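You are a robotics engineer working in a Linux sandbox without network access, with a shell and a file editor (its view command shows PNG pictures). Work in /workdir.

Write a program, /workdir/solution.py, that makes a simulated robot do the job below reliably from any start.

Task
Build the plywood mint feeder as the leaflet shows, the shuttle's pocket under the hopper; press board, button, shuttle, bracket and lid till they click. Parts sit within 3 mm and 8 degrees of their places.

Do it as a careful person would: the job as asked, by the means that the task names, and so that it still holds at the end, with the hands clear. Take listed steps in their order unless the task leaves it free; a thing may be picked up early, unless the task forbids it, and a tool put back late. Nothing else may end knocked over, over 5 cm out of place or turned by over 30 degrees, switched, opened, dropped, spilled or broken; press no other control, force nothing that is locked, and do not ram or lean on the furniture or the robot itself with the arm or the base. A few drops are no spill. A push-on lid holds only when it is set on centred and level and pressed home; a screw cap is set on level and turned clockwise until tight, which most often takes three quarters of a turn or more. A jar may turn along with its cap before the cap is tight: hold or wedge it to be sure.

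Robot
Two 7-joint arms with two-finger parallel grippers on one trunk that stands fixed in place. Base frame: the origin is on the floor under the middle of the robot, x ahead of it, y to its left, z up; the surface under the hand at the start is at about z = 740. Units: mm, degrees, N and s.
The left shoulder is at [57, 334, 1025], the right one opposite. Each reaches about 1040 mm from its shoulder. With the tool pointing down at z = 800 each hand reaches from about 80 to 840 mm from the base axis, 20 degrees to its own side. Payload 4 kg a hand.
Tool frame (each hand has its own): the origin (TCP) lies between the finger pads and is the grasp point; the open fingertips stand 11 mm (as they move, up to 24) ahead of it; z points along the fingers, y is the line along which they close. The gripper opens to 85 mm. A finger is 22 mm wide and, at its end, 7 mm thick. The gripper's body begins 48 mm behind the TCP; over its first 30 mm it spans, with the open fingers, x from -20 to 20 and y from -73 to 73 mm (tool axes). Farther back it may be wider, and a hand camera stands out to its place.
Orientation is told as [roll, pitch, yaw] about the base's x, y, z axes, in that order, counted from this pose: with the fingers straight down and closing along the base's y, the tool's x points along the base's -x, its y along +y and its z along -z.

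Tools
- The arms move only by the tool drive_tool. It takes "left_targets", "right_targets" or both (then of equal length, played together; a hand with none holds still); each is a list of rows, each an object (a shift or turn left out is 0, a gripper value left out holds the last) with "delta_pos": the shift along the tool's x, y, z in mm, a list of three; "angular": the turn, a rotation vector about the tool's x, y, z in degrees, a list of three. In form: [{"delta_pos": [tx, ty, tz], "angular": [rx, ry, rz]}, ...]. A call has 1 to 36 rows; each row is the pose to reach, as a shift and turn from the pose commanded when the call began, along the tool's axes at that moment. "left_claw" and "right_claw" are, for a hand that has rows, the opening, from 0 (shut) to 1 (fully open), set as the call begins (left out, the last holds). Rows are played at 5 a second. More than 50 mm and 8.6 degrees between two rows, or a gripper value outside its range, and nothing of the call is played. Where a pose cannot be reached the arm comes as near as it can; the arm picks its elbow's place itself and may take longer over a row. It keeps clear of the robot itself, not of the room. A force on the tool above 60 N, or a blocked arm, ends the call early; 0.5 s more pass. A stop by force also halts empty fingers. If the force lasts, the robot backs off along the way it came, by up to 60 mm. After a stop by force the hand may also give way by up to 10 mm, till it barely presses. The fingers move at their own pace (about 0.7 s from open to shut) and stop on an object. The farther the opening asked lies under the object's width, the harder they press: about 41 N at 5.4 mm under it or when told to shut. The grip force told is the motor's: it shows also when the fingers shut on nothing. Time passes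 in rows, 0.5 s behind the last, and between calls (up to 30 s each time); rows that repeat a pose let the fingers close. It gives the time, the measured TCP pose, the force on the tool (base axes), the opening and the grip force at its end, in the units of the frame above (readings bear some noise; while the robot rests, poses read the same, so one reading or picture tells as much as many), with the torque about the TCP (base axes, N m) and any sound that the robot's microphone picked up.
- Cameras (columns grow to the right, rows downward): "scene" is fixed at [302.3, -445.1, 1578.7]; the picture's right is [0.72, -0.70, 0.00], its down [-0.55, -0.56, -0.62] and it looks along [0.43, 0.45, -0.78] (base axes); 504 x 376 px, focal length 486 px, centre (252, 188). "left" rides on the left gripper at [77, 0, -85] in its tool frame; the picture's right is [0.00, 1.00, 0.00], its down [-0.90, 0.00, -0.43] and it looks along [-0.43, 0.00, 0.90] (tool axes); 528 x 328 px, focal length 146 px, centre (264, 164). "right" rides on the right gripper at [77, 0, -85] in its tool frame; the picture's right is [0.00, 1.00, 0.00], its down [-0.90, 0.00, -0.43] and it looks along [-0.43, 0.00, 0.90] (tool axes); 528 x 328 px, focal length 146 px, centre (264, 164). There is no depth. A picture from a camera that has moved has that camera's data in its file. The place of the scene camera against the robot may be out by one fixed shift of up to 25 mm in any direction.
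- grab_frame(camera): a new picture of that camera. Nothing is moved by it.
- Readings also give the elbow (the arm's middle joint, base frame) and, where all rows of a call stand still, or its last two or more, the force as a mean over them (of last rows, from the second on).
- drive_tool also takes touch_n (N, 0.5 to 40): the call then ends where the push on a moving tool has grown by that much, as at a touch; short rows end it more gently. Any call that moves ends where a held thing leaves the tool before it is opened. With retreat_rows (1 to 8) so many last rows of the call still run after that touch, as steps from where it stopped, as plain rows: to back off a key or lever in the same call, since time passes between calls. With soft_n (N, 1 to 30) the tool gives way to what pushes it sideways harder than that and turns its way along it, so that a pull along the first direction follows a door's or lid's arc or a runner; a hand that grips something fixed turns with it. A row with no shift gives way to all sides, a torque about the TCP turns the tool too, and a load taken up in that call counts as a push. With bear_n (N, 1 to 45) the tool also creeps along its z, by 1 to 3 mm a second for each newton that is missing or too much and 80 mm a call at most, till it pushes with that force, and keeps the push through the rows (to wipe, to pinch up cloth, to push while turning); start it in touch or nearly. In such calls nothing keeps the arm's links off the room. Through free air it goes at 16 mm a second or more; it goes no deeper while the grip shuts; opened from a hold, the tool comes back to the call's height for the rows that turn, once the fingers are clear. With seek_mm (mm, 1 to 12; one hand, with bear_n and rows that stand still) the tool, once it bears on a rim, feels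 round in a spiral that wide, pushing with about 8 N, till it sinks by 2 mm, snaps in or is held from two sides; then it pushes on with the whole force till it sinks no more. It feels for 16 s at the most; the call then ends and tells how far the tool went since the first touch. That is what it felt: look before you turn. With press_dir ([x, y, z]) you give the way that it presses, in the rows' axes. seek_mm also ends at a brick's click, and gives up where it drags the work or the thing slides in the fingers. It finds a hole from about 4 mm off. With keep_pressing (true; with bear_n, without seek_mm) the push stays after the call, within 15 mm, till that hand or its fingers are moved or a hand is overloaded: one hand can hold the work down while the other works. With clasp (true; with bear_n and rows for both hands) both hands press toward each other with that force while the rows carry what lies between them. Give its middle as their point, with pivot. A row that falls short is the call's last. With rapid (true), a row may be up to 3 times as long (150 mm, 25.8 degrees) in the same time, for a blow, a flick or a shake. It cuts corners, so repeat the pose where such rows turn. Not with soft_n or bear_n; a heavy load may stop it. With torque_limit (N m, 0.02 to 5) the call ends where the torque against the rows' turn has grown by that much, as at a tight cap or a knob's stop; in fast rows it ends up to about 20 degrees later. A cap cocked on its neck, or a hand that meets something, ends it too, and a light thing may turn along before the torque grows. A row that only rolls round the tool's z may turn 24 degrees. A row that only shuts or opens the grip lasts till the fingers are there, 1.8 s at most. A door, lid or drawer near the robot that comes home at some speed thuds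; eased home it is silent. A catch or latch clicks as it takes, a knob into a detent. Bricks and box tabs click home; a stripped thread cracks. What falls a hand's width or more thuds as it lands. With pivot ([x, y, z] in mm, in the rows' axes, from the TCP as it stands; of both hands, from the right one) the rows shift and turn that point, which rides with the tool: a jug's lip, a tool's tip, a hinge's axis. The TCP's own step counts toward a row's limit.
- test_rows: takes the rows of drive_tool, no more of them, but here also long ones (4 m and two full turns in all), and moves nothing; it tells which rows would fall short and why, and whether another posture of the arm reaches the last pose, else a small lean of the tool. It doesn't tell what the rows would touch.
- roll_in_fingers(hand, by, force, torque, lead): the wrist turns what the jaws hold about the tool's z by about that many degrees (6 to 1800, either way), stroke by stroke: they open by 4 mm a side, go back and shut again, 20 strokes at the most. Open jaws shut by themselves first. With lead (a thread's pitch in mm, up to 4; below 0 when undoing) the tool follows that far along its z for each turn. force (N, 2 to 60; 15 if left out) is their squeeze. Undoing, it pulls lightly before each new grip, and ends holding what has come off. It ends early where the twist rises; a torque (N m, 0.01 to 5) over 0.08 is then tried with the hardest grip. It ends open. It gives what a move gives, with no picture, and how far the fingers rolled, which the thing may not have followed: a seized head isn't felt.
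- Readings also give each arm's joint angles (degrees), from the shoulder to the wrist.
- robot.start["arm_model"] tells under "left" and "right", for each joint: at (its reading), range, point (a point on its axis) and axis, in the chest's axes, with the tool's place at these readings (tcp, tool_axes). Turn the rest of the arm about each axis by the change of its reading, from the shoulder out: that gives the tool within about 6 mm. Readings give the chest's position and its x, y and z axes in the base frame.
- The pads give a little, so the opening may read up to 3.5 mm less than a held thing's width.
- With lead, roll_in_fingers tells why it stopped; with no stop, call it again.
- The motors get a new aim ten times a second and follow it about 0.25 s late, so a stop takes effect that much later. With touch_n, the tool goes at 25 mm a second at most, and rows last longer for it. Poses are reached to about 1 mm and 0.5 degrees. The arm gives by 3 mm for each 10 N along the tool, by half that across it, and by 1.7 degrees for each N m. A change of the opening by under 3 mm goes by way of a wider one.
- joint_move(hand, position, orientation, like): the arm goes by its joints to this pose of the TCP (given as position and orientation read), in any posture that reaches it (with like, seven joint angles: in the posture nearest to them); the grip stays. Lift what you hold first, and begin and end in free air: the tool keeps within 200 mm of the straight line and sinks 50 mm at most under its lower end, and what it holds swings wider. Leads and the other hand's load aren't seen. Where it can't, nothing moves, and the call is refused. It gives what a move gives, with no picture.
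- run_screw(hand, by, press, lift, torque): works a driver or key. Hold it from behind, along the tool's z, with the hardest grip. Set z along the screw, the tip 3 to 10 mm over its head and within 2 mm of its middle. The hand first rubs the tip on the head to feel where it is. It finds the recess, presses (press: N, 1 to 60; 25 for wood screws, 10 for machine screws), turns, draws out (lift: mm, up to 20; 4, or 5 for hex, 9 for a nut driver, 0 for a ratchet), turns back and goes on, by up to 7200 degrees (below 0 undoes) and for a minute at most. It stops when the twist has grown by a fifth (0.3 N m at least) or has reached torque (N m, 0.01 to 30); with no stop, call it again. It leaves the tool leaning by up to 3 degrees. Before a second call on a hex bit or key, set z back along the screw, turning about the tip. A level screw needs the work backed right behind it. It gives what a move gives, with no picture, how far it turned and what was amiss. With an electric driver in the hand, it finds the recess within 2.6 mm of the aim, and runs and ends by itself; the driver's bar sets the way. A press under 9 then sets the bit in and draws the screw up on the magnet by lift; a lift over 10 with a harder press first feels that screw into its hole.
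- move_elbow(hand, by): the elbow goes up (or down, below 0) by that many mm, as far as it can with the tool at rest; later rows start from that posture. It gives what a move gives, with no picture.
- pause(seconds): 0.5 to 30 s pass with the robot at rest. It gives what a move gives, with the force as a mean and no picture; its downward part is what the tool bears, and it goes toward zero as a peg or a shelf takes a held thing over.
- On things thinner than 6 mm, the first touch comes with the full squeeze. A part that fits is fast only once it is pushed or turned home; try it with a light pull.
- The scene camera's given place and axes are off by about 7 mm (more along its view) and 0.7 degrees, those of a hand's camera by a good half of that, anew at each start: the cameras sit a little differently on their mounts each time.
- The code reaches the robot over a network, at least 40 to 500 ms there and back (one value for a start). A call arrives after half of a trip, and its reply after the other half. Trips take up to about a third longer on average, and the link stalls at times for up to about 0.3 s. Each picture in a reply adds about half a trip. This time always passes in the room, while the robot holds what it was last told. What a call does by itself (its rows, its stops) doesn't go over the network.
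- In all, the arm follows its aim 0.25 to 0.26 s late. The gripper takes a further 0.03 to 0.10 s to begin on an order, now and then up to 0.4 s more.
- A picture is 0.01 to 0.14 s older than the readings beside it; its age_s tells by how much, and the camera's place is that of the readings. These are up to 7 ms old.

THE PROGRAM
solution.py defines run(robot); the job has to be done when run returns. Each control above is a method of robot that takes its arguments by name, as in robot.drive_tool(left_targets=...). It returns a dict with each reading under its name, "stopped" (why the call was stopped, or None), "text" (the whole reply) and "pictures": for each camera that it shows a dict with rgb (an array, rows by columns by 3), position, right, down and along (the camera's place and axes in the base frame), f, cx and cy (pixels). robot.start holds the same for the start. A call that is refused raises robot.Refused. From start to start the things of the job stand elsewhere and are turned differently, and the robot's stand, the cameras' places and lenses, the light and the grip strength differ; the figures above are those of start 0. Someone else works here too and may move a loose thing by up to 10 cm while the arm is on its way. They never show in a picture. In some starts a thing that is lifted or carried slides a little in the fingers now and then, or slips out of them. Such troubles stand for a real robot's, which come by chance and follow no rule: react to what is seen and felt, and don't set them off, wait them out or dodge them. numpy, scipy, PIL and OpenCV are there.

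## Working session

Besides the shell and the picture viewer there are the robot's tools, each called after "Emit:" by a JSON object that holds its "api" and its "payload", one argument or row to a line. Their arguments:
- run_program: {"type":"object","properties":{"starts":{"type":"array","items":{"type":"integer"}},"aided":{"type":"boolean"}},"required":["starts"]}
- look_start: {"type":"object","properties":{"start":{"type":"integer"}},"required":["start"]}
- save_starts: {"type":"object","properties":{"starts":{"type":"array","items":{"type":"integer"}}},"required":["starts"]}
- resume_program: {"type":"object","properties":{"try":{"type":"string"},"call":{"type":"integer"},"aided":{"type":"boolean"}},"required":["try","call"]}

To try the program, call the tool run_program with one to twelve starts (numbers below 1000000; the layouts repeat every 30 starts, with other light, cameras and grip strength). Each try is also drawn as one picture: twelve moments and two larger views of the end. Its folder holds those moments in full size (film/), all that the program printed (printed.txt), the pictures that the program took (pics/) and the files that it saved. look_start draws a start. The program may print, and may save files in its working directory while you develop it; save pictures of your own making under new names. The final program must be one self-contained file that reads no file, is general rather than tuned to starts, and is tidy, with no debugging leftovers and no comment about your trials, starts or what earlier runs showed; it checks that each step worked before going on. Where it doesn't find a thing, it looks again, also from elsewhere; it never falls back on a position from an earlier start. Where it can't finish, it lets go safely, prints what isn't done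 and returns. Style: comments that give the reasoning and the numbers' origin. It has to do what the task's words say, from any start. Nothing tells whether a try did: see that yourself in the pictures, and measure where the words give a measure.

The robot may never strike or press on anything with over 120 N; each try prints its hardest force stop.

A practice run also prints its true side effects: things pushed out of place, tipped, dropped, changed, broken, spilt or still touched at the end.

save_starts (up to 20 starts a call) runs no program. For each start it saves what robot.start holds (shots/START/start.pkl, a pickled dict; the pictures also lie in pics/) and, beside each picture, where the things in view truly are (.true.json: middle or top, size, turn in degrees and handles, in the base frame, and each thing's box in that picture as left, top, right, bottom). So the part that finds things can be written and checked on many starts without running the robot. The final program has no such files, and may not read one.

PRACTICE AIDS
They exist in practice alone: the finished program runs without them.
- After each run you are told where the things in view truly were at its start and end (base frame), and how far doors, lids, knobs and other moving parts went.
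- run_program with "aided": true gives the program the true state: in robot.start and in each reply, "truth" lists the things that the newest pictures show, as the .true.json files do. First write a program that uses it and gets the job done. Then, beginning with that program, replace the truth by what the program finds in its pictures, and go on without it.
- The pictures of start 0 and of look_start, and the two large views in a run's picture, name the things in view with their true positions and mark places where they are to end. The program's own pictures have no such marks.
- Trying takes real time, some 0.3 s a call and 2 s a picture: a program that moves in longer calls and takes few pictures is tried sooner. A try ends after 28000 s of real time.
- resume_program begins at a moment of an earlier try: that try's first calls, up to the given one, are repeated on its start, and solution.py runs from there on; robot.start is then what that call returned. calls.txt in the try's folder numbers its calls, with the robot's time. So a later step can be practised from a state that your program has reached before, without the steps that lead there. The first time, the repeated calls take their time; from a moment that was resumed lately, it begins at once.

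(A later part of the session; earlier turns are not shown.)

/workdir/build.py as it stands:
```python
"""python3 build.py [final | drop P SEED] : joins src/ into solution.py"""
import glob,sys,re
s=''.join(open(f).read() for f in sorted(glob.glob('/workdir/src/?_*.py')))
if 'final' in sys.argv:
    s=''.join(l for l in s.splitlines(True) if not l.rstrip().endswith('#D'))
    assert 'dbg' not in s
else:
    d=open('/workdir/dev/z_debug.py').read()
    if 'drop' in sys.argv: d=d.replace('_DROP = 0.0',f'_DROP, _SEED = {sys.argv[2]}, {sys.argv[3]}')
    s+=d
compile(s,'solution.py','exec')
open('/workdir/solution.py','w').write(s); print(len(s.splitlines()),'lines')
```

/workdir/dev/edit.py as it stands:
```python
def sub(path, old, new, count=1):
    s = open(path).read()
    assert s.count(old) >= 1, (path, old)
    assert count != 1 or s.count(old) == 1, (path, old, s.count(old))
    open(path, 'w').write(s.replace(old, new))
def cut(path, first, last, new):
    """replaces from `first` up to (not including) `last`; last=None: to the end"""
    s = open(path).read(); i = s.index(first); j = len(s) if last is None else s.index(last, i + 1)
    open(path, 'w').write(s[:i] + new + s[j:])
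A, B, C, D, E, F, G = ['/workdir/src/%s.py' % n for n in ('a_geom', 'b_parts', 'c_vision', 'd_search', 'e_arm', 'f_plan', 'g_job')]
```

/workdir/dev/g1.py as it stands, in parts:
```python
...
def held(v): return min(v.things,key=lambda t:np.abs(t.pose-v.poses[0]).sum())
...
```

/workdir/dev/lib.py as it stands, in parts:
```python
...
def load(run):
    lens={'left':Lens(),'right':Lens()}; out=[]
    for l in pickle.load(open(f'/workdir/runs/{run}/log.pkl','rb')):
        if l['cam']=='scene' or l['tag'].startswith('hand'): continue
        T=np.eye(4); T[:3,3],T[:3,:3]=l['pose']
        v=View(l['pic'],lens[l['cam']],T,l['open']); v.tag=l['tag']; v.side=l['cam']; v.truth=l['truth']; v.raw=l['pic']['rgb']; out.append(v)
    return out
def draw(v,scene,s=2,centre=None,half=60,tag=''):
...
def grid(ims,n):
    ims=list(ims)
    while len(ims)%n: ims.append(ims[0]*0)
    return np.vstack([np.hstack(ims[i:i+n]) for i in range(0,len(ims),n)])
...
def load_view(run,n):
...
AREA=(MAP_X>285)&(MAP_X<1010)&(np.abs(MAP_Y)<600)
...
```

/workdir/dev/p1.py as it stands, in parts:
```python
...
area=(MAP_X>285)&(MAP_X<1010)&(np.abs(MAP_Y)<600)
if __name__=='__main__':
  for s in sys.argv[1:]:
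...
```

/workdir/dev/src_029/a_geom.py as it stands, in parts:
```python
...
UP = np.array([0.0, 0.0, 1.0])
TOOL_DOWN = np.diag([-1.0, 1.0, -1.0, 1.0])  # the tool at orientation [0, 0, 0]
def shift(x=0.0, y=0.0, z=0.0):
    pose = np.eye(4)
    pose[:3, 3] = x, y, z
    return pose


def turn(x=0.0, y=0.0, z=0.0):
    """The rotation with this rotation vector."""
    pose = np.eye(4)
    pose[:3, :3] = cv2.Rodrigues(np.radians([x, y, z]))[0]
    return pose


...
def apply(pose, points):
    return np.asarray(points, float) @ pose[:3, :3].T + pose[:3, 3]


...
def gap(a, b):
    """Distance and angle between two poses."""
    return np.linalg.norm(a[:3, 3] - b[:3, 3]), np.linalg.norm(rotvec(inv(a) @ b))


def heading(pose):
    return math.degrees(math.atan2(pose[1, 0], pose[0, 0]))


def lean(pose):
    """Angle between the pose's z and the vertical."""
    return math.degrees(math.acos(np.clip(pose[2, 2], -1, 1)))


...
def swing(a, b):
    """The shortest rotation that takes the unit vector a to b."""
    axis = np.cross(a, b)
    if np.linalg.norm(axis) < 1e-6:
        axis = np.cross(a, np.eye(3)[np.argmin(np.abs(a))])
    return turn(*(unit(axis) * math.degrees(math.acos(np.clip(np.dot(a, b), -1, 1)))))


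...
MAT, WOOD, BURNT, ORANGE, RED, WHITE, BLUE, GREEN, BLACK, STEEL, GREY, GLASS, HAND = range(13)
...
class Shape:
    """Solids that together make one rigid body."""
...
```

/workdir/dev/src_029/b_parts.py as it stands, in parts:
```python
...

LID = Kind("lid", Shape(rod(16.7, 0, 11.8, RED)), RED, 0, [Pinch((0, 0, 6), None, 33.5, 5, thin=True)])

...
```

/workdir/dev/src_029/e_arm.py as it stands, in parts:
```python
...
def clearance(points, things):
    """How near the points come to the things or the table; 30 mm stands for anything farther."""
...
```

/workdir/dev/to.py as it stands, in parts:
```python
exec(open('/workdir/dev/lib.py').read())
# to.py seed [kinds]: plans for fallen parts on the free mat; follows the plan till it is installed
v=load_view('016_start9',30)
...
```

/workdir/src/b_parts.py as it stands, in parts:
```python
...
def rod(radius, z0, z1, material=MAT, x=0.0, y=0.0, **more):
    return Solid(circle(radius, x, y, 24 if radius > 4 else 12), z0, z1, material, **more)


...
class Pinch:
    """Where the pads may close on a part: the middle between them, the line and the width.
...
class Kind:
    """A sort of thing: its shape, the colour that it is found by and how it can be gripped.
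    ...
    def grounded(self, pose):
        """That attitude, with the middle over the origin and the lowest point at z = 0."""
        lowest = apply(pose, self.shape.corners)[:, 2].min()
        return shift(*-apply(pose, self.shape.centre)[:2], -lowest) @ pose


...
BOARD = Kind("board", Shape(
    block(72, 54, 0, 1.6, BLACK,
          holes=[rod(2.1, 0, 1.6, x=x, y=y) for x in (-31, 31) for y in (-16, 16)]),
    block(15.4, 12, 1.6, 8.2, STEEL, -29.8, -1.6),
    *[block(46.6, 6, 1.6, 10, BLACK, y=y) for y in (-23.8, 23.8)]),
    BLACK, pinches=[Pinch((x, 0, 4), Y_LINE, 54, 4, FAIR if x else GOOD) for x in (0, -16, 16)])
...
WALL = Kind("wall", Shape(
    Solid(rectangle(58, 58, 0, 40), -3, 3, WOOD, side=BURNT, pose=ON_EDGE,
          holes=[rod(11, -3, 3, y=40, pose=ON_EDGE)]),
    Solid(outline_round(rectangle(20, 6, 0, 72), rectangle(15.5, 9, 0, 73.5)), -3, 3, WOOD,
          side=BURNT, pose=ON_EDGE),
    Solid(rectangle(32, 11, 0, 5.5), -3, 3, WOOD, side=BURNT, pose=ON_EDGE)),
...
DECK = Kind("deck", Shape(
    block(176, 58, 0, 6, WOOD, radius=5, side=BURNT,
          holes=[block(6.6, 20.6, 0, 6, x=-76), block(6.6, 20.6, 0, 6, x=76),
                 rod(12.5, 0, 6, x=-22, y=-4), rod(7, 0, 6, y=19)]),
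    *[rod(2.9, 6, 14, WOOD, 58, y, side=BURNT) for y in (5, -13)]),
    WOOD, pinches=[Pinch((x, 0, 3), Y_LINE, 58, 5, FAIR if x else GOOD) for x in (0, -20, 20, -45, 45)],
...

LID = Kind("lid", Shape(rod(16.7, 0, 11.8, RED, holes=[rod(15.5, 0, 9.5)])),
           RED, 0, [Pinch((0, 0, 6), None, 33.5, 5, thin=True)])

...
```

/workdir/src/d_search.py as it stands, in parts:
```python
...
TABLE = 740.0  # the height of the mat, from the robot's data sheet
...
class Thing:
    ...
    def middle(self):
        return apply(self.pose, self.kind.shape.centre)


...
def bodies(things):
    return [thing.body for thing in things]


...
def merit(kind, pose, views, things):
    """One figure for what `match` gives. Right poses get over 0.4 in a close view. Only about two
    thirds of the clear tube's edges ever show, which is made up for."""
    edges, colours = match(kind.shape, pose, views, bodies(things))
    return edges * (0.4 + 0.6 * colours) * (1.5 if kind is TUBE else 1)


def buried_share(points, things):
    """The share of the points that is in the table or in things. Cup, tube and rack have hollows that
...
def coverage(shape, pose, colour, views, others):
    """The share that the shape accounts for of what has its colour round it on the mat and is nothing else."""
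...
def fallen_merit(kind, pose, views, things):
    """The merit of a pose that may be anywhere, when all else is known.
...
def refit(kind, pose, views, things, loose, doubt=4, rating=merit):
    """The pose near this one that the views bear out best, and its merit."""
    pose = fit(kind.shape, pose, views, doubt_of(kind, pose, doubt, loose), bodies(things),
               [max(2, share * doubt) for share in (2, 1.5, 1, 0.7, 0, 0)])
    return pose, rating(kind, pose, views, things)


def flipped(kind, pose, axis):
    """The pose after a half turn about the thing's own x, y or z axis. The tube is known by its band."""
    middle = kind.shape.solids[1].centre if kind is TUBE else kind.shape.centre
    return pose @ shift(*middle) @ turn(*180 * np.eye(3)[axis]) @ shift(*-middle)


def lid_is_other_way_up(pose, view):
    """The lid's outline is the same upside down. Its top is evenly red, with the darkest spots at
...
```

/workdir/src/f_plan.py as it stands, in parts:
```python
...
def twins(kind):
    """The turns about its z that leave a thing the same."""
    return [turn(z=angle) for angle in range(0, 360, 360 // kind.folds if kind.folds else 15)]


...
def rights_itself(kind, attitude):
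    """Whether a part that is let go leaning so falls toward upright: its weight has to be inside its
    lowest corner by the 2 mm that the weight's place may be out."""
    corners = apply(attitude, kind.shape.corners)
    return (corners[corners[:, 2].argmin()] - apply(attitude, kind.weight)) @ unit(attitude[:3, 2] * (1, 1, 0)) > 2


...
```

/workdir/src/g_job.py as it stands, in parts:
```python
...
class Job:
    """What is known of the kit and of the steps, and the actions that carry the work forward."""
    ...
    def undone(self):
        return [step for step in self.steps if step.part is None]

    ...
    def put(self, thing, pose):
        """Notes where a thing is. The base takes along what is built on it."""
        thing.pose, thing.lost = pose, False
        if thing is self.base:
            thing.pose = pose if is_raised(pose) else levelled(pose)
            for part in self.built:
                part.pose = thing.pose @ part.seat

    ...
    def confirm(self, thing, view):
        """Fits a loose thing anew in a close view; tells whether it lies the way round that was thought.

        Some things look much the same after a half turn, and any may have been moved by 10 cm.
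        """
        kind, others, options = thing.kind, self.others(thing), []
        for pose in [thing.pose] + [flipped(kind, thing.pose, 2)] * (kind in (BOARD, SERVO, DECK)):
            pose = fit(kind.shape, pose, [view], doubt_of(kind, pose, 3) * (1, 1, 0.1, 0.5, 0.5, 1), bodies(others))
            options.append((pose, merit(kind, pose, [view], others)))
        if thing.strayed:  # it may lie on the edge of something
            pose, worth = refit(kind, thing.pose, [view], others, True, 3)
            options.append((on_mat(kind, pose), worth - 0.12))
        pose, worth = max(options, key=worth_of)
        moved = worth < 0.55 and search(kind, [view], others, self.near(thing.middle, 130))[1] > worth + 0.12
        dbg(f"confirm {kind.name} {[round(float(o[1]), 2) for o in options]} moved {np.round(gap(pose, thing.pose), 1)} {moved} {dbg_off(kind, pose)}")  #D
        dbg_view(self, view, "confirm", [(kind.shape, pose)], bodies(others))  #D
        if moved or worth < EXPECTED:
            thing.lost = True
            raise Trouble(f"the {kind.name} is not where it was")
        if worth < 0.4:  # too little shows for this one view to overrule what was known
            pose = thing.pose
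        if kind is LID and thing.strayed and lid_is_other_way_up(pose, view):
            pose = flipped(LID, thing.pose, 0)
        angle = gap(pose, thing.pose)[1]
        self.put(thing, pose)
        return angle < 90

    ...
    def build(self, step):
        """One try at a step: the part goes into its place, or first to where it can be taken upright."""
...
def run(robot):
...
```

```bash
cd /workdir; python3 - <<'E'
exec(open('/workdir/dev/edit.py').read())
sub(G,'''        if thing.strayed:  # it may lie on the edge of something
''','''        if thing.strayed and kind is not LID:  # it may lie aslant; the lid's glossy rim would seem raised
''')
E
cat > /tmp/l.py <<'E'
exec(open('/workdir/dev/lib.py').read())
import re
for d in sorted(glob.glob('/workdir/runs/02[1-9]_*')):
    txt=open(d+'/log.txt').read(); d=os.path.basename(d)
    for m in list(re.finditer(r'find again lid (\S+) .* (t\d+/\d+)>\n\(v(\d+)\)',txt))[:3]:
        n=int(m.group(3)); vs=[load_view(d,n+k) for k in range(3)]
        if not vs[0].poses: continue
        others=[x for x in vs[0].things if x.kind is not LID]; p=vs[0].poses[0]; out=[]
        for q in (p,flipped(LID,p,0)):
            q,w=refit(LID,q,vs,others,lean(p)>5 and lean(p)<175,2,fallen_merit); out.append(f"{lean(q):.0f}:{w:.2f} {[int(lid_is_other_way_up(q,v)) for v in vs]}")
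        print(d[:3],d[9:],m.group(1),m.group(2),' | '.join(out))
E
OMP_NUM_THREADS=1 python3 /tmp/l.py
```

```text
021 13 0.73 t0/0 0:0.73 [0, 0, 0] | 178:0.67 [1, 1, 1]
022 2 0.75 t167/0 0:0.74 [0, 0, 0] | 175:0.77 [1, 1, 1]
023 3 0.86 t0/0 0:0.86 [0, 0, 0] | 179:0.77 [1, 1, 1]
023 5 0.77 t0/3 3:0.78 [0, 0, 0] | 177:0.27 [1, 1, 1]
023 8 0.75 t0/4 4:0.76 [0, 0, 0] | 178:0.27 [1, 1, 1]
024 13 0.07 t180/16 15:0.07 [1, 1, 1] | 168:0.03 [0, 0, 0]
024 13 0.54 t180/0 0:0.67 [1, 0, 0] | 176:0.19 [0, 1, 1]
024 13 0.69 t90/90 88:0.71 [0, 0, 0] | 90:0.75 [0, 0, 0]
024 4 0.70 t180/0 0:0.69 [0, 0, 0] | 178:0.20 [1, 1, 1]
024 4 0.75 t90/91 88:0.72 [0, 0, 0] | 89:0.74 [0, 0, 0]
024 4 0.80 t0/0 0:0.80 [0, 0, 0] | 177:0.65 [1, 1, 1]
024 6 0.84 t23/24 24:0.83 [0, 0, 0] | 159:0.44 [1, 1, 1]
027 44 0.87 t0/0 0:0.87 [0, 0, 0] | 177:0.80 [1, 1, 1]
027 64 0.72 t90/90 89:0.73 [0, 0, 0] | 91:0.72 [0, 0, 0]
027 64 0.77 t23/23 23:0.77 [0, 0, 0] | 157:0.65 [1, 1, 1]
028 70 0.81 t0/0 0:0.82 [0, 0, 0] | 176:0.79 [1, 1, 1]
029 102 0.71 t180/0 0:0.68 [0, 0, 0] | 180:0.20 [1, 1, 1]
029 102 0.72 t180/0 0:0.72 [0, 0, 0] | 179:0.21 [1, 1, 1]
029 102 0.73 t180/0 0:0.73 [0, 0, 0] | 177:0.22 [1, 1, 1]
029 92 0.75 t90/91 90:0.73 [0, 0, 0] | 90:0.67 [0, 0, 0]
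029 92 0.59 t180/0 0:0.61 [1, 1, 0] | 178:0.37 [0, 0, 1]
029 92 0.69 t180/0 0:0.68 [0, 0, 0] | 179:0.21 [1, 1, 1]
029 96 0.86 t0/0 0:0.86 [0, 0, 0] | 178:0.80 [1, 1, 1]
```

```bash
cd /workdir; cat > /tmp/p.py <<'E'
exec(open('/workdir/dev/lib.py').read())
ims=[]
vs=[load_view('029_start102',n) for n in (70,71,72)]; others=[x for x in vs[0].things if x.kind is not LID]; p=vs[0].poses[0]
q0=flipped(LID,p,0); q,w=refit(LID,q0,vs,others,False,2,fallen_merit)
print(p,q0,q,w,merit(LID,q0,vs,others),fallen_merit(LID,q0,vs,others),merit(LID,q,vs,others),coverage(LID.shape,q,RED,vs,bodies(others)),buried_share(apply(q,LID.shape.skin),others))
for s in ([],[(LID.shape,q0)]):
  for v in vs: ims.append(draw(v,s,10,apply(p,LID.shape.centre),16,' '))
cv2.imwrite('/tmp/a.png',grid(ims,3))
E
OMP_NUM_THREADS=1 python3 /tmp/p.py
```

```text
[[  1.    -0.    -0.   494.39]
 [  0.     1.     0.   -68.52]
 [  0.    -0.     1.   740.  ]
 [  0.     0.     0.     1.  ]] [[  1.     0.     0.   494.39]
 [  0.    -1.    -0.   -68.52]
 [  0.     0.    -1.   751.8 ]
 [  0.     0.     0.     1.  ]] [[  1.    -0.01   0.   495.1 ]
 [ -0.01  -1.    -0.01 -69.18]
 [  0.     0.01  -1.   747.64]
 [  0.     0.     0.     1.  ]] 0.19944654317601157 0.6813831520932621 0.6813831520932621 0.7675295763708433 0.9854363 0.3560371517027864
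```

View /tmp/a.png

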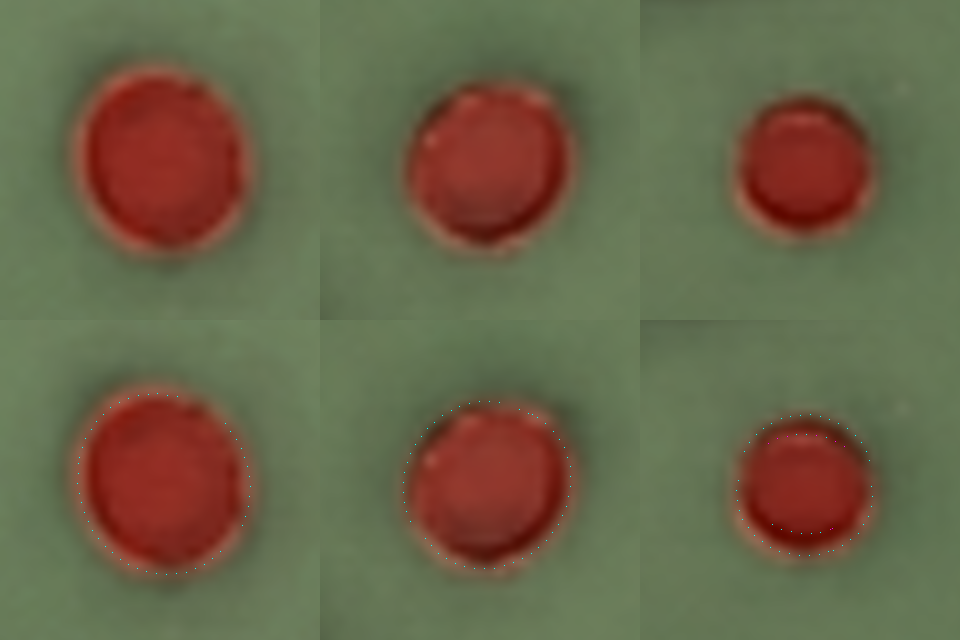

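```bash
cd /workdir; python3 - <<'E'
exec(open('/workdir/dev/edit.py').read())
sub(B,'''LID = Kind("lid", Shape(rod(16.7, 0, 11.8, RED, holes=[rod(15.5, 0, 9.5)])),
           RED, 0, [Pinch((0, 0, 6), None, 33.5, 5, thin=True)])''','''LID = Kind("lid", Shape(rod(16.7, 0, 11.8, RED)), RED, 0, [Pinch((0, 0, 6), None, 33.5, 5, thin=True)])''')
E
cat >> dev/lib.py <<'E'
def job_from(run,n):
    """a Job with the beliefs of a saved view, and no robot"""
    v=load_view(run,n)
    class R: pass
    r=R(); r.start=pickle.load(open('/workdir/shots/0/start.pkl','rb')); job=Job(r); job.area=AREA
    for a in job.arms: a.pose=a.parking
    for name,pose,seat in v.d['things']:
        t=next(t for t in job.kit if t.kind.name==name and t.lost); t.pose,t.seat,t.lost=pose,seat,False
        if seat is not None: min((s for s in job.steps if s.kind is t.kind),key=lambda s:gap(s.seat,seat)[0]).part=t
    return job
E
cat > /tmp/w.py <<'E'
exec(open('/workdir/dev/lib.py').read())
job=job_from('029_start106',144)
class Done(Exception): pass
def take(move): job.move=move; print('take',move.thing.kind.name,move.arm.side,round(move.cost,1),'goal',move.goal[:3,3],round(heading(move.goal)),round(lean(move.goal)),'tilt',round(lean(move.held@TOOL_DOWN)))
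def set_down(arm,goal,stays): job.put(job.move.thing,goal)
def install(arm,step): raise Done
job.take,job.set_down,job.install=take,set_down,install
for k in range(6):
    t=time.time()
    try: job.build(job.undone[0])
    except Done: print('installed'); break
    print(round(time.time()-t,1),'s')
E
OMP_NUM_THREADS=1 python3 /tmp/w.py
```

```text
take base right 1.1 goal [500. -80. 740.] 180 0 tilt 0
5.8 s
take wall left 2.3 goal [560.5  453.77 743.  ] -60 90 tilt 90
0.9 s
take wall left 3.9 goal [ 424. -114.  744.] 0 0 tilt 45
installed
```

```bash
cd /workdir; cat > dev/ps.py <<'E'
"""planning simulation: ps.py SEED COUNT [kinds] : a part lies anyhow on the mat; does the planner get it in?"""
exec(open('/workdir/dev/lib.py').read())
import re
class Done(Exception): pass
def settle_pose(kind,goal):
    """where a thing comes to rest, roughly"""
    if kind is not WALL and lean(goal)<85 and (lean(goal)<10 or rights_itself(kind,goal)): rest=kind.rests[0]
    else: rest=max(kind.rests[:1]+kind.falls,key=lambda r:max((r@t)[2,:3]@goal[2,:3] for t in twins(kind)))
    rest=max((rest@t for t in twins(kind)),key=lambda r:r[2,:3]@goal[2,:3])
    R=np.eye(4); R[:3,:3]=goal[:3,:3]; R=swing(R[:3,:3]@rest[2,:3],UP)@R
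    return shift(*apply(goal,kind.shape.centre)[:2],TABLE)@kind.grounded(R)
def trial(seed,kinds,verbose=False):
    rng=np.random.default_rng(seed)
    d=rng.choice(sorted(glob.glob('/workdir/runs/02[568]_*'))); run=os.path.basename(d); txt=open(d+'/log.txt').read()
    name=rng.choice(kinds); ms=list(re.finditer(r'\(v(\d+)\)\[\S+\] take %s .*\n.*\n.*\n.*  base '%name,txt))
    if not ms: return
    n=int(ms[rng.integers(len(ms))].group(1)); job=job_from(run,n); job.base_handy=True; step=job.undone[0]; kind=step.kind
    if kind.name!=name: return
    thing=[t for t in job.loose_parts if t.kind is kind][-1]
    faces=[r for r in kind.rests[:1]+kind.falls]
    if kind in (WALL,DECK,BOARD): faces=[r for r in faces if apply(kind.grounded(r),kind.shape.corners)[:,2].max()<25]
    for _ in range(200):
        s=rng.uniform(-.1,1.2); p=thing.middle*(1-s)+job.base.middle*s+rng.normal(0,50,3)
        pose=shift(*p[:2],TABLE)@turn(z=rng.uniform(0,360))@kind.grounded(faces[rng.integers(len(faces))])
        if p[0]>310 and clearance(apply(pose,kind.shape.skin)+(0,0,2),job.others(thing))>1: break
    else: return
    thing.pose,thing.strayed=pose,True; log=[f"{seed} {run[:3]}_{run[9:]}:{n} {name} lean {lean(pose):.0f} at {thing.middle[:2].round()}"]
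    def take(move): job.move=move; log.append(f"{move.thing.kind.name[:4]} {move.arm.side[0]} p{move.pinch.cost:.0f} {lean(move.thing.pose):.0f}>{lean(move.goal):.0f}")
    def set_down(arm,goal,stays): job.put(job.move.thing,goal if stays else settle_pose(job.move.thing.kind,goal))
    def install(arm,step): raise Done
    job.take,job.set_down,job.install=take,set_down,install; t=time.time(); end='LOOP'
    for k in range(8):
        try: job.build(step)
        except Done: end='ok'; break
        except Trouble as e: end='STUCK '+str(e); break
    print(end,k,f'{time.time()-t:.0f}s',' | '.join(log),flush=True)
    return job
if __name__=='__main__':
    kinds=sys.argv[3:] or ['board','button','cup','servo','wall','wall','deck','shuttle','bracket','tube','lid']
    for seed in range(int(sys.argv[1]),int(sys.argv[1])+int(sys.argv[2])): trial(seed,kinds)
E
export OMP_NUM_THREADS=1; (timeout 560 python3 dev/ps.py 0 150 > /tmp/ps0.txt 2>&1 & timeout 560 python3 dev/ps.py 1000 150 > /tmp/ps1.txt 2>&1; wait); cat /tmp/ps[01].txt | awk '{print $1,$2}' | sort | uniq -c; cat /tmp/ps[01].txt | grep -v -E "^ok [0-3]" | cut -c1-260
```

```text
     29 ok 0
     37 ok 1
     11 ok 2
      2 ok 3
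```

```bash
cd /workdir; python3 dev/lint.py | tail -3; python3 build.py drop 0.3 7
```

```text
methods never used []
no docstring: ['run']
longest 118
2528 lines
```

Emit:
{"api": "run_program", "payload": {
  "starts": [92,102,104,106,93,97,101,109],
  "aided": true
}}

```text
start 92: the program ran to its end; ended at 1229 s after 499 calls; force stops 0; side effects: none; picture: runs/030_start92/film.png
truly, at the start (base frame, mm): feeder base middle [625.0, 17.0, 769.0], turned -90.0 degrees; micro servo middle [476.0, 108.0, 757.0], turned 141.0 degrees; catch cup middle [452.0, 331.0, 755.0], turned -131.0 degrees; feeder wall middle [600.0, 345.0, 783.0], turned -90.0 degrees; feeder wall middle [600.0, 290.0, 783.0], turned -90.0 degrees; feeder deck middle [475.0, -288.0, 747.0], turned -160.0 degrees; hopper tube middle [685.0, 172.0, 782.0], turned 32.0 degrees; feeder controller board middle [463.0, 233.0, 745.0], turned -22.0 degrees; feed button middle [402.0, -112.0, 751.0], turned -168.0 degrees; mint shuttle middle [417.0, -20.0, 749.0], turned -16.0 degrees; hopper bracket middle [692.0, -308.0, 748.0], turned -62.0 degrees; hopper lid middle [655.0, -158.0, 746.0], turned 1.0 degrees; feeder leaflet middle [874.0, 87.0, 873.0], turned -82.0 degrees
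truly, at the end (base frame, mm): feeder base middle [541.0, -20.0, 769.0], turned -90.0 degrees; feeder wall middle [575.0, 55.0, 783.0], turned -90.0 degrees; feeder wall middle [579.0, -94.0, 787.0], turned 90.0 degrees; feeder deck middle [415.0, 212.0, 747.0], turned 75.0 degrees; hopper tube middle [685.0, 172.0, 782.0], turned 32.0 degrees; feeder controller board middle [505.0, 18.0, 764.0], turned -90.0 degrees; mint shuttle middle [417.0, -20.0, 749.0], turned -16.0 degrees; hopper bracket middle [692.0, -308.0, 748.0], turned -62.0 degrees; hopper lid middle [655.0, -158.0, 746.0], turned 1.0 degrees; yellow banana plug middle [442.0, -645.0, 746.0], turned -90.0 degrees
Trying again: the part left the fingers.
Trying again: the part left the fingers.
Trying again: the part left the fingers.
Trying again: stopped in row 2 (left hand): the held thing left the tool; the commanded pose is now the measured one.
Trying again: the part left the fingers.
Trying again: the part left the fingers.
Trying again: the part left the fingers.
Trying again: the part left the fingers.
The wall has come out of its place.
Trying again: the deck lies the other way round.
Trying again: the deck lies the other way round.
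Trying again: the left hand fell short.
Trying again: the left hand fell short.
Trying again: the left hand fell short.
Trying again: the left hand fell short.
Trying again: the left hand fell short.
Giving up: the left hand fell short.
Not put in: deck, shuttle, bracket, tube, lid.

start 102: the program ran to its end; ended at 920 s after 438 calls; force stops 0; side effects: none; picture: runs/030_start102/film.png
truly, at the start (base frame, mm): feeder base middle [500.0, -164.0, 769.0], turned 43.0 degrees; micro servo middle [593.0, 22.0, 757.0], turned 67.0 degrees; catch cup middle [611.0, 246.0, 755.0], turned 47.0 degrees; feeder wall middle [600.0, 145.0, 783.0], turned -90.0 degrees; feeder wall middle [600.0, 90.0, 783.0], turned -90.0 degrees; feeder deck middle [591.0, -452.0, 759.0], turned 104.0 degrees; hopper tube middle [533.0, 9.0, 782.0], turned -101.0 degrees; feeder controller board middle [504.0, 157.0, 745.0], turned -87.0 degrees; feed button middle [658.0, -44.0, 751.0], turned 128.0 degrees; mint shuttle middle [416.0, -413.0, 749.0], turned -39.0 degrees; hopper bracket middle [700.0, -443.0, 748.0], turned -11.0 degrees; hopper lid middle [659.0, -111.0, 746.0], turned 164.0 degrees
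truly, at the end (base frame, mm): feeder base middle [360.0, 0.0, 769.0], turned 90.0 degrees; catch cup middle [338.0, -31.0, 770.0], turned 3.0 degrees; feeder wall middle [326.0, -76.0, 783.0], turned -90.0 degrees; feeder wall middle [326.0, 76.0, 783.0], turned -90.0 degrees; feeder deck middle [326.0, 0.0, 820.0], turned 90.0 degrees; hopper tube middle [329.0, 22.0, 870.0], turned -115.0 degrees; feeder controller board middle [396.0, -39.0, 764.0], turned 90.0 degrees; feed button middle [396.0, 52.0, 768.0], turned 102.0 degrees; mint shuttle middle [312.0, 20.0, 829.0], turned 90.0 degrees; hopper bracket middle [330.0, 35.0, 829.0], turned 90.0 degrees; hopper lid middle [329.0, 22.0, 910.0], turned -166.0 degrees
Trying again: the part left the fingers.
Trying again: the part left the fingers.
The feeder is built.

start 104: the program ran to its end; ended at 1137 s after 495 calls; force stops 0; side effects: none; picture: runs/030_start104/film.png
truly, at the start (base frame, mm): feeder base middle [712.0, -134.0, 769.0], turned 13.0 degrees; micro servo middle [503.0, 11.0, 757.0], turned 166.0 degrees; catch cup middle [694.0, 6.0, 755.0], turned -164.0 degrees; feeder wall middle [700.0, 195.0, 783.0], turned -90.0 degrees; feeder wall middle [700.0, 140.0, 783.0], turned -90.0 degrees; feeder deck middle [479.0, -166.0, 747.0], turned 167.0 degrees; hopper tube middle [847.0, -254.0, 782.0], turned -8.0 degrees; feeder controller board middle [455.0, 88.0, 745.0], turned 89.0 degrees; feed button middle [603.0, -462.0, 751.0], turned -71.0 degrees; mint shuttle middle [604.0, -344.0, 749.0], turned -63.0 degrees; hopper bracket middle [756.0, -462.0, 748.0], turned 126.0 degrees; hopper lid middle [460.0, -302.0, 746.0], turned 152.0 degrees
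truly, at the end (base frame, mm): feeder base middle [381.0, -1.0, 769.0], turned 90.0 degrees; catch cup middle [359.0, -33.0, 770.0], turned -74.0 degrees; feeder wall middle [347.0, -77.0, 783.0], turned -90.0 degrees; feeder wall middle [348.0, 75.0, 783.0], turned -90.0 degrees; feeder deck middle [348.0, -2.0, 820.0], turned 90.0 degrees; feeder controller board middle [417.0, -40.0, 764.0], turned 90.0 degrees; feed button middle [417.0, 50.0, 768.0], turned -4.0 degrees
Trying again: the part left the fingers.
Trying again: the part left the fingers.
Trying again: stopped in row 2 (right hand): the held thing left the tool; the commanded pose is now the measured one.
Trying again: a part has popped out.
Trying again: the part left the fingers.
The feeder is built.

start 106: the program ran to its end; ended at 1540 s after 622 calls; force stops 0; side effects: none; picture: runs/030_start106/film.png
truly, at the start (base frame, mm): feeder base middle [638.0, 63.0, 769.0], turned 161.0 degrees; micro servo middle [659.0, 252.0, 757.0], turned 119.0 degrees; catch cup middle [381.0, 207.0, 755.0], turned 96.0 degrees; feeder wall middle [600.0, 295.0, 783.0], turned -90.0 degrees; feeder wall middle [600.0, 240.0, 783.0], turned -90.0 degrees; feeder deck middle [677.0, -338.0, 751.0], turned -118.0 degrees; hopper tube middle [483.0, 74.0, 782.0], turned -94.0 degrees; feeder controller board middle [429.0, 291.0, 745.0], turned -94.0 degrees; feed button middle [439.0, 9.0, 751.0], turned 11.0 degrees; mint shuttle middle [407.0, -326.0, 749.0], turned 172.0 degrees; hopper bracket middle [417.0, -218.0, 748.0], turned 57.0 degrees; hopper lid middle [742.0, -178.0, 746.0], turned 112.0 degrees
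truly, at the end (base frame, mm): feeder base middle [601.0, -21.0, 769.0], turned 60.0 degrees; feeder wall middle [533.0, -69.0, 783.0], turned -120.0 degrees; feeder controller board middle [612.0, -72.0, 764.0], turned 59.0 degrees; yellow banana plug middle [442.0, -695.0, 746.0], turned -90.0 degrees
Trying again: the part left the fingers.
Trying again: the part left the fingers.
Trying again: the part left the fingers.
Trying again: the part left the fingers.
Trying again: the part left the fingers.
Trying again: the lid lies the other way round.
The feeder is built.

start 93: the program ran to its end; ended at 1098 s after 472 calls; force stops 0; side effects: none; picture: runs/030_start93/film.png
truly, at the start (base frame, mm): feeder base middle [694.0, -130.0, 769.0], turned 90.0 degrees; micro servo middle [572.0, -189.0, 757.0], turned 43.0 degrees; catch cup middle [462.0, -23.0, 755.0], turned -109.0 degrees; feeder wall middle [700.0, 195.0, 783.0], turned -90.0 degrees; feeder wall middle [700.0, 140.0, 783.0], turned -90.0 degrees; feeder deck middle [685.0, -406.0, 759.0], turned 96.0 degrees; hopper tube middle [804.0, -270.0, 782.0], turned 144.0 degrees; feeder controller board middle [732.0, 71.0, 745.0], turned 104.0 degrees; feed button middle [611.0, -316.0, 751.0], turned -158.0 degrees; mint shuttle middle [550.0, -3.0, 749.0], turned 168.0 degrees; hopper bracket middle [476.0, -149.0, 748.0], turned -101.0 degrees; hopper lid middle [811.0, 9.0, 746.0], turned -152.0 degrees
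truly, at the end (base frame, mm): feeder base middle [477.0, 139.0, 769.0], turned 180.0 degrees; micro servo middle [472.0, 86.0, 807.0], turned 180.0 degrees; catch cup middle [509.0, 118.0, 770.0], turned -93.0 degrees; feeder wall middle [401.0, 105.0, 783.0], turned 180.0 degrees; feeder wall middle [553.0, 105.0, 783.0], turned 180.0 degrees; feeder deck middle [478.0, 105.0, 820.0], turned -180.0 degrees; hopper tube middle [456.0, 110.0, 870.0], turned 37.0 degrees; feeder controller board middle [516.0, 175.0, 764.0], turned 180.0 degrees; mint shuttle middle [458.0, 91.0, 829.0], turned -180.0 degrees; hopper bracket middle [442.0, 109.0, 829.0], turned -179.0 degrees
Trying again: the part left the fingers.
Trying again: the part left the fingers.
Trying again: the lid is not where it was.
Trying again: a part has popped out.
The feeder is built.

start 97: the program ran to its end; ended at 1828 s after 700 calls; force stops 0; side effects: none; picture: runs/030_start97/film.png
truly, at the start (base frame, mm): feeder base middle [578.0, 0.0, 769.0], turned -79.0 degrees; micro servo middle [581.0, 181.0, 757.0], turned 133.0 degrees; catch cup middle [730.0, 64.0, 755.0], turned -21.0 degrees; feeder wall middle [600.0, 295.0, 783.0], turned -90.0 degrees; feeder wall middle [600.0, 240.0, 783.0], turned -90.0 degrees; feeder deck middle [580.0, -255.0, 759.0], turned -90.0 degrees; hopper tube middle [440.0, 9.0, 782.0], turned -38.0 degrees; feeder controller board middle [401.0, 118.0, 745.0], turned -169.0 degrees; feed button middle [755.0, -79.0, 751.0], turned -62.0 degrees; mint shuttle middle [450.0, -275.0, 749.0], turned 177.0 degrees; hopper bracket middle [646.0, -232.0, 750.0], turned 103.0 degrees; hopper lid middle [731.0, -159.0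, 746.0], turned 95.0 degrees
truly, at the end (base frame, mm): feeder base middle [545.0, 15.0, 769.0], turned -71.0 degrees; micro servo middle [392.0, -451.0, 746.0], turned 86.0 degrees; feeder wall middle [552.0, 98.0, 783.0], turned -71.0 degrees; feeder controller board middle [498.0, 40.0, 764.0], turned -71.0 degrees; mint shuttle middle [447.0, -520.0, 761.0], turned -153.0 degrees; yellow banana plug middle [442.0, -695.0, 746.0], turned -90.0 degrees
Trying again: the part left the fingers.
Trying again: the part left the fingers.
Trying again: the part left the fingers.
Trying again: the part left the fingers.
Trying again: the tube is not where it was.
The deck has come out of its place.
The bracket has come out of its place.
Trying again: the fingers did not close on the deck.
Trying again: the fingers did not close on the deck.
Trying again: the fingers did not get round the deck.
Trying again: the base is not where it was.
All parts are in their places, but not every click was heard.

start 101: the program ran to its end; ended at 1092 s after 458 calls; force stops 0; side effects: none; picture: runs/030_start101/film.png
truly, at the start (base frame, mm): feeder base middle [691.0, -45.0, 769.0], turned -166.0 degrees; micro servo middle [543.0, 112.0, 757.0], turned 18.0 degrees; catch cup middle [710.0, -197.0, 755.0], turned 154.0 degrees; feeder wall middle [650.0, 245.0, 783.0], turned -90.0 degrees; feeder wall middle [650.0, 190.0, 783.0], turned -90.0 degrees; feeder deck middle [626.0, -411.0, 754.0], turned -70.0 degrees; hopper tube middle [400.0, -264.0, 782.0], turned 47.0 degrees; feeder controller board middle [756.0, 165.0, 745.0], turned -125.0 degrees; feed button middle [638.0, -179.0, 751.0], turned 102.0 degrees; mint shuttle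 middle [458.0, -50.0, 749.0], turned -56.0 degrees; hopper bracket middle [478.0, -343.0, 748.0], turned 114.0 degrees; hopper lid middle [798.0, -281.0, 746.0], turned 78.0 degrees
truly, at the end (base frame, mm): feeder base middle [380.0, 39.0, 769.0], turned -151.0 degrees; micro servo middle [401.0, -9.0, 807.0], turned -151.0 degrees; catch cup middle [417.0, 35.0, 770.0], turned -177.0 degrees; feeder wall middle [463.0, 47.0, 783.0], turned -151.0 degrees; feeder wall middle [330.0, -28.0, 783.0], turned -151.0 degrees; feeder deck middle [397.0, 9.0, 820.0], turned -151.0 degrees; hopper tube middle [376.0, 2.0, 870.0], turned 89.0 degrees; feed button middle [317.0, 45.0, 768.0], turned -151.0 degrees; mint shuttle middle [386.0, -12.0, 829.0], turned -150.0 degrees; hopper bracket middle [364.0, -4.0, 829.0], turned -151.0 degrees; hopper lid middle [376.0, 2.0, 910.0], turned 130.0 degrees
Trying again: the part left the fingers.
Trying again: the part left the fingers.
Trying again: the lid is not where it was.
The feeder is built.

start 109: the program ran to its end; ended at 1103 s after 457 calls; force stops 0; side effects: none; picture: runs/030_start109/film.png
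truly, at the start (base frame, mm): feeder base middle [592.0, -61.0, 769.0], turned 89.0 degrees; micro servo middle [718.0, -50.0, 757.0], turned 172.0 degrees; catch cup middle [377.0, -87.0, 755.0], turned -150.0 degrees; feeder wall middle [600.0, 245.0, 783.0], turned -90.0 degrees; feeder wall middle [600.0, 190.0, 783.0], turned -90.0 degrees; feeder deck middle [578.0, -373.0, 757.0], turned -88.0 degrees; hopper tube middle [800.0, -357.0, 782.0], turned 97.0 degrees; feeder controller board middle [706.0, 105.0, 745.0], turned 138.0 degrees; feed button middle [384.0, -285.0, 751.0], turned -173.0 degrees; mint shuttle middle [478.0, -241.0, 749.0], turned -42.0 degrees; hopper bracket middle [728.0, -316.0, 748.0], turned 104.0 degrees; hopper lid middle [590.0, 80.0, 746.0], turned 131.0 degrees
truly, at the end (base frame, mm): feeder base middle [541.0, -61.0, 769.0], turned 60.0 degrees; catch cup middle [507.0, -76.0, 770.0], turned -179.0 degrees; feeder wall middle [550.0, 21.0, 783.0], turned -120.0 degrees; feeder wall middle [473.0, -110.0, 783.0], turned -120.0 degrees; feeder deck middle [512.0, -44.0, 820.0], turned 60.0 degrees; hopper tube middle [527.0, -26.0, 870.0], turned 128.0 degrees; feeder controller board middle [552.0, -113.0, 764.0], turned 60.0 degrees; feed button middle [598.0, -34.0, 768.0], turned -83.0 degrees; mint shuttle middle [510.0, -20.0, 829.0], turned 58.0 degrees; hopper bracket middle [533.0, -15.0, 829.0], turned 60.0 degrees; hopper lid middle [527.0, -26.0, 910.0], turned 131.0 degrees; yellow banana plug middle [442.0, -745.0, 746.0], turned -90.0 degrees
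Trying again: the part left the fingers.
Trying again: the fingers did not close on the servo.
Trying again: the part left the fingers.
Trying again: the deck is not where it was.
Trying again: the shuttle is not where it was.
Trying again: the part left the fingers.
The feeder is built.
```

```bash
cd /workdir; python3 dev/ev.py 030 2>&1 | cut -c1-250 | head -30; echo == 92; awk '/take deck/{f=1} f' runs/030_start92/log.txt | grep -v -E "FINAL|inspect (board|button|cup|servo)|grip " | cut -c1-210 | head -60
```

```text
== 101 ok 
  [200] DROP button [28.8 16.3 90.9] f:button 0.62 e2 t90/90; take button 90/1 p3.8; down 90; f:button 0.66 e1 t90/90; take button 75/14 p0.0; down 30; f:button 0.79 e1 t0/0; take button 0/0 p0.0; 
  [677] DROP shuttle [ 11.6  70.6 112.5] f:shuttle 0.88 e1 t162/163; take shuttle 118/45 p6.0; down 55; f:shuttle 0.87 e1 t0/0; take shuttle 15/15 p0.0; !the lid is not where it was! f:lid 0.86 e0 t0/0; take lid 15/15 p0.0;
== 102 ok 
  [205] DROP button [ -16.  -216.7  118.1] f:button 0.37 e1 t54/53; f:button 0.71 e1 t54/55; take button 30/20 p0.0; down 0; take button 0/0 p0.0; 
  [748] DROP lid [ -45.3 -134.6  100. ] f:lid 0.86 e0 t0/0; take lid 0/0 p0.0;
== 104 ok 
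  [135] DROP board [-93.4  67.1  50.8] f:board 0.69 e0 t0/1; take board 0/1 p0.0; 
  [321] slip 
  [322] slip f:button 0.63 e2 t0/1; take cup 15/15 p0.0; down 0; take tube 0/0 p0.0; !a part has popped out! down 0; take lid 0/0 p0.0; 
  [930] slip f:lid 0.83 e1 t0/0; take lid 0/0 p0.0;
== 106 BAD: ['servo True?'] 
  [224] DROP cup [-10.6  72.8  96.8] f:cup 0.68 e2 t180/179; take cup 150/32 p0.0; down 90; f:cup 0.75 e1 t82/83; take cup 60/20 p0.0; down 0; take cup 0/0 p0.0; down 0; take servo 0/0 p0.0; 
  [538] DROP wall [-74.8  34.7 105.8] f:wall 0.86 e1 t95/96; take wall 92/15 p5.5; down 90; take wall 0/0 p0.0; down 0; take deck 0/0 p0.0; 
  [863] DROP bracket [-263.6   59.9   28.7] f:bracket 0.74 e1 t90/90; take bracket 60/30 p0.0; down 30; f:bracket 0.57 e1 t8/8; take bracket 15/24 p0.0; 
  [1070] DROP tube [ 22.9 149.4  63.1] f:tube 0.90 e1 t0/0; take tube 0/0 p0.0; 
  [1207] DROP lid [ 13.5   8.  198.2] f:lid 0.63 e0 t180/0; !the lid lies the other way round! take lid 150/31 p0.0; down 90; f:lid 0.70 e0 t90/90; take lid 75/14 p0.0; down 30; f:lid 0.74 e1 t0/0; take lid 15/15 p0.0;
== 109 ok 
  [286] DROP servo [ 60.  -61.4  76.3] f:servo 0.56 e1 t90/92; take servo 49/46 p5.9; !the fingers did not close on the servo! f:servo 0.48 e0 t90/93; take servo 30/62 p1.5; down 0; take servo 0/0 p0.0; 
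  [582] DROP deck [-81.8 -41.1 107.1] f:deck 0.66 e1 t17/15; take deck 4/15 p5.2; down 0; !the deck is not where it was! f:deck 0.90 e1 t0/0; take deck 0/1 p0.0; !the shuttle is not where it was! f:shuttle 0.80 e1 t0/0; take shuttle 15/15 p0.0; 
  [864] slip f:bracket 0.60 e1 t8/8; take bracket 0/8 p0.0;
== 92 BAD: ['wall True <T [-3.   4.7  4. ] y0 t8/0>', 'deck False <T [-232.1 -161.   -73. ] y165 t0/0>', 'shuttle False <T [ -19.8 -170.9  -79.4] y74 t0/0>', 'bracket False <T [251.2 122.9 -81.5] y28 t8/0>', 'tube False <T [-215.6  113.2  -88. ] y0 t
  [175] DROP button [ 62.2 -60.6  56.6] f:button 0.87 e2 t180/178; take button 135/43 p0.0; down 90; f:button 0.71 e1 t90/91; take button 45/46 p0.0; down 0; take button 0/0 p0.0; 
  [423] slip f:servo 0.69 e1 t74/76; take servo 60/15 p0.0; 
  [508] slip 
  [509] slip f:servo 0.64 e0 t0/0; take servo 0/0 p0.0; 
  [626] DROP wall [-222.4   48.9   74.5] f:wall 0.94 e0 t90/90; take wall 0/0 p0.0; down 90; take wall 45/45 p1.5; 
  [740] slip f:wall 0.92 e1 t90/90; take wall 90/0 p1.5; down 90; take wall 45/44 p1.5; 
  [900] slip f:deck 0.94 e0 t154/154; take deck 116/47 p5.3; 
  [991] slip f:deck 0.91 e1 t160/160; OUT OF PLACE wall 0.79 1.72 <T [-0.2 -0.4 -0.7] y-0 t6/5> !the deck lies the other way round! !the deck lies the other way round! take deck 101/61 p4.8; down 30; !the left hand fell short! !the left hand fell sho
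== 92
(v94)[893/388] take deck right tilt 0/0 pinch 0.0 w 58 cost 0.9 off [-0.1  0.6 -0.3]
(v95)[900/392]     miss right [-22.6 -57.8   8.6] 15.2 {}
[900/392]     reply right {} F [-1.1  1.2  0.1] {'stopped': 'stopped in row 13 (right hand): the held thing left the tool; the commanded pose is now the measured one', 'stopped in row 13 (right hand)': 'the hel
[900/392] TROUBLE the part left the fingers
[917/400] find again deck 0.94 (array([ 515.3, -104.1,  774.9]), -103, 154) <T [0.1 0.2 0.3] y-0 t154/154>
(v96)(v97)(v98)[958/407]   base 0.79 shift [ 0.1 -0.6] turn 0.01 <T [-0.3  0.5 -0.5] y-0 t0/0>
[958/407]   inspect wall 0.80 misfit 0.14 showing 577 <T [ 0.   1.1 -0.3] y-0 t0/0>
[958/407]   inspect wall 0.83 misfit 0.37 showing 495 <T [ 0.  -0.2 -1. ] y0 t0/1>
[983/413] confirm deck [0.87, 0.66, 0.75] moved [0.3 0.5] False <T [0.4 0.3 1.1] y-0 t154/154>
(v102)[987/415] take deck left tilt 116/47 pinch 5.3 w 61 cost 11.1 off [0.9 0.1 0.2]
(v103)[991/418]     reply left {} F [0.6 0.5 0.1] {'stopped': 'stopped in row 6 (left hand): the held thing left the tool; the commanded pose is now the measured one', 'stopped in row 6 (left hand)': 'the held 
[991/418] TROUBLE the part left the fingers
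[1016/429] find again deck 0.91 (array([ 518.5, -105. ,  775.1]), -93, 160) <T [-0.1  0.1  0.5] y-1 t160/160>
(v104)(v105)(v106)[1061/436]   base 0.75 shift [ 0.6 -0.2] turn 0.42 <T [ 0.1  0.7 -0.5] y0 t0/0>
[1061/436]   inspect wall 0.82 misfit 0.16 showing 581 <T [-0.1  0.2 -0.3] y0 t0/0>
[1061/436]   inspect wall 0.79 misfit 1.72 showing 494 <T [-0.2 -0.4 -0.7] y-0 t6/5>
[1061/436] OUT OF PLACE wall 0.79 1.72 <T [-0.2 -0.4 -0.7] y-0 t6/5>
[1070/439] confirm wall [0.83, 0.72] moved [0.9 1.1] False <T [-0.1 -0.1 -0.7] y0 t6/6>
(v110)[1074/441] take wall right tilt 0/6 pinch 0.0 w 6 cost 0.7 off [ 0.3 -0.9  0.4]
(v112)[1079/446]   base 0.73 shift [-0.6 -0.5] turn -0.15 <T [-0.3  1.2 -0.5] y0 t0/0>
[1080/447]   settled: [ 0.1 -0.1 14.6] [-0.1  0.  -0.3] F [ 0.4  0.2 -0.4] o 6.2 
[1084/448]   5 N: [ 0.5  0.3 -1.2] [ 0.1 -0.1 -0.3] F [-1.5 -0.2  4.6] o 6.2 
[1090/454]   base 0.76 shift [0.1 0.2] turn 0.03 <T [-0.4  1.  -0.5] y0 t0/0>
[1090/454]   seated wall 0.80 misfit 0.18 [-0.3 -0.2  0.5] [-0.   0.3 -0.3] <T [-0.2  0.2 -0.5] y-0 t0/0> <T [0.  0.1 0. ] y-1 t0/0>
(v113)(v114)[1105/461]   base 0.78 shift [0.4 0.2] turn -0.04 <T [-0.7  0.8 -0.5] y0 t0/0>
[1105/461]   inspect wall 0.80 misfit 0.16 showing 569 <T [-0.2  0.3 -0.4] y0 t0/0>
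[1105/461]   inspect wall 0.78 misfit 0.30 showing 485 <T [-0.7 -0.2 -0.8] y-0 t0/1>
[1143/467] confirm deck [0.64, 0.64, 0.57] moved [  5.5 178.3] False <T [-0.1  1.5 -0.1] y179 t162/162>
(v118)[1143/467] TROUBLE the deck lies the other way round
[1166/470] confirm deck [0.71, 0.85, 0.6] moved [  1.4 179.5] False <T [ 0.   0.2 -0.1] y-0 t162/162>
(v119)[1166/470] TROUBLE the deck lies the other way round
[1190/474] confirm deck [0.75, 0.64, 0.63] moved [0.9 0.4] False <T [ 0.5  1.  -0. ] y-0 t162/162>
(v120)[1195/476] take deck left tilt 101/61 pinch 4.8 w 61 cost 9.5 off [-0.4 -0.4  0. ]
(v122)[1210/484] set down deck lean 30 off [ -1.2  -0.4 -10.1] force [-1.3  0.9  0. ]
[1222/489]     miss left [ -5.9 -14.3  -0.9] 37.9 {'left_claw': 1.0}
[1222/489] TROUBLE the left hand fell short
[1223/490]     miss left [ -6.  -15.4  -0.7] 38.1 {'left_claw': 1.0}
[1223/490] TROUBLE the left hand fell short
[1224/491]     miss left [ -7.1 -15.1   0.6] 38.1 {'left_claw': 1.0}
[1224/491] TROUBLE the left hand fell short
[1225/492]     miss left [ -8.1 -14.6   0.4] 37.5 {'left_claw': 1.0}
[1225/492] TROUBLE the left hand fell short
[1226/493]     miss left [ -8.1 -14.6   0.3] 37.5 {'left_claw': 1.0}
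[1226/493] TROUBLE the left hand fell short
[1227/494]     miss left [ -9.3 -15.5  -0.4] 37.1 {'left_claw': 1.0}
[1228/495]     miss left [ -1.3   0.2 -11. ] 0.1 {}
[1229/496]     miss left [  -9.9 -274.2 -141. ] 25.7 {}
```

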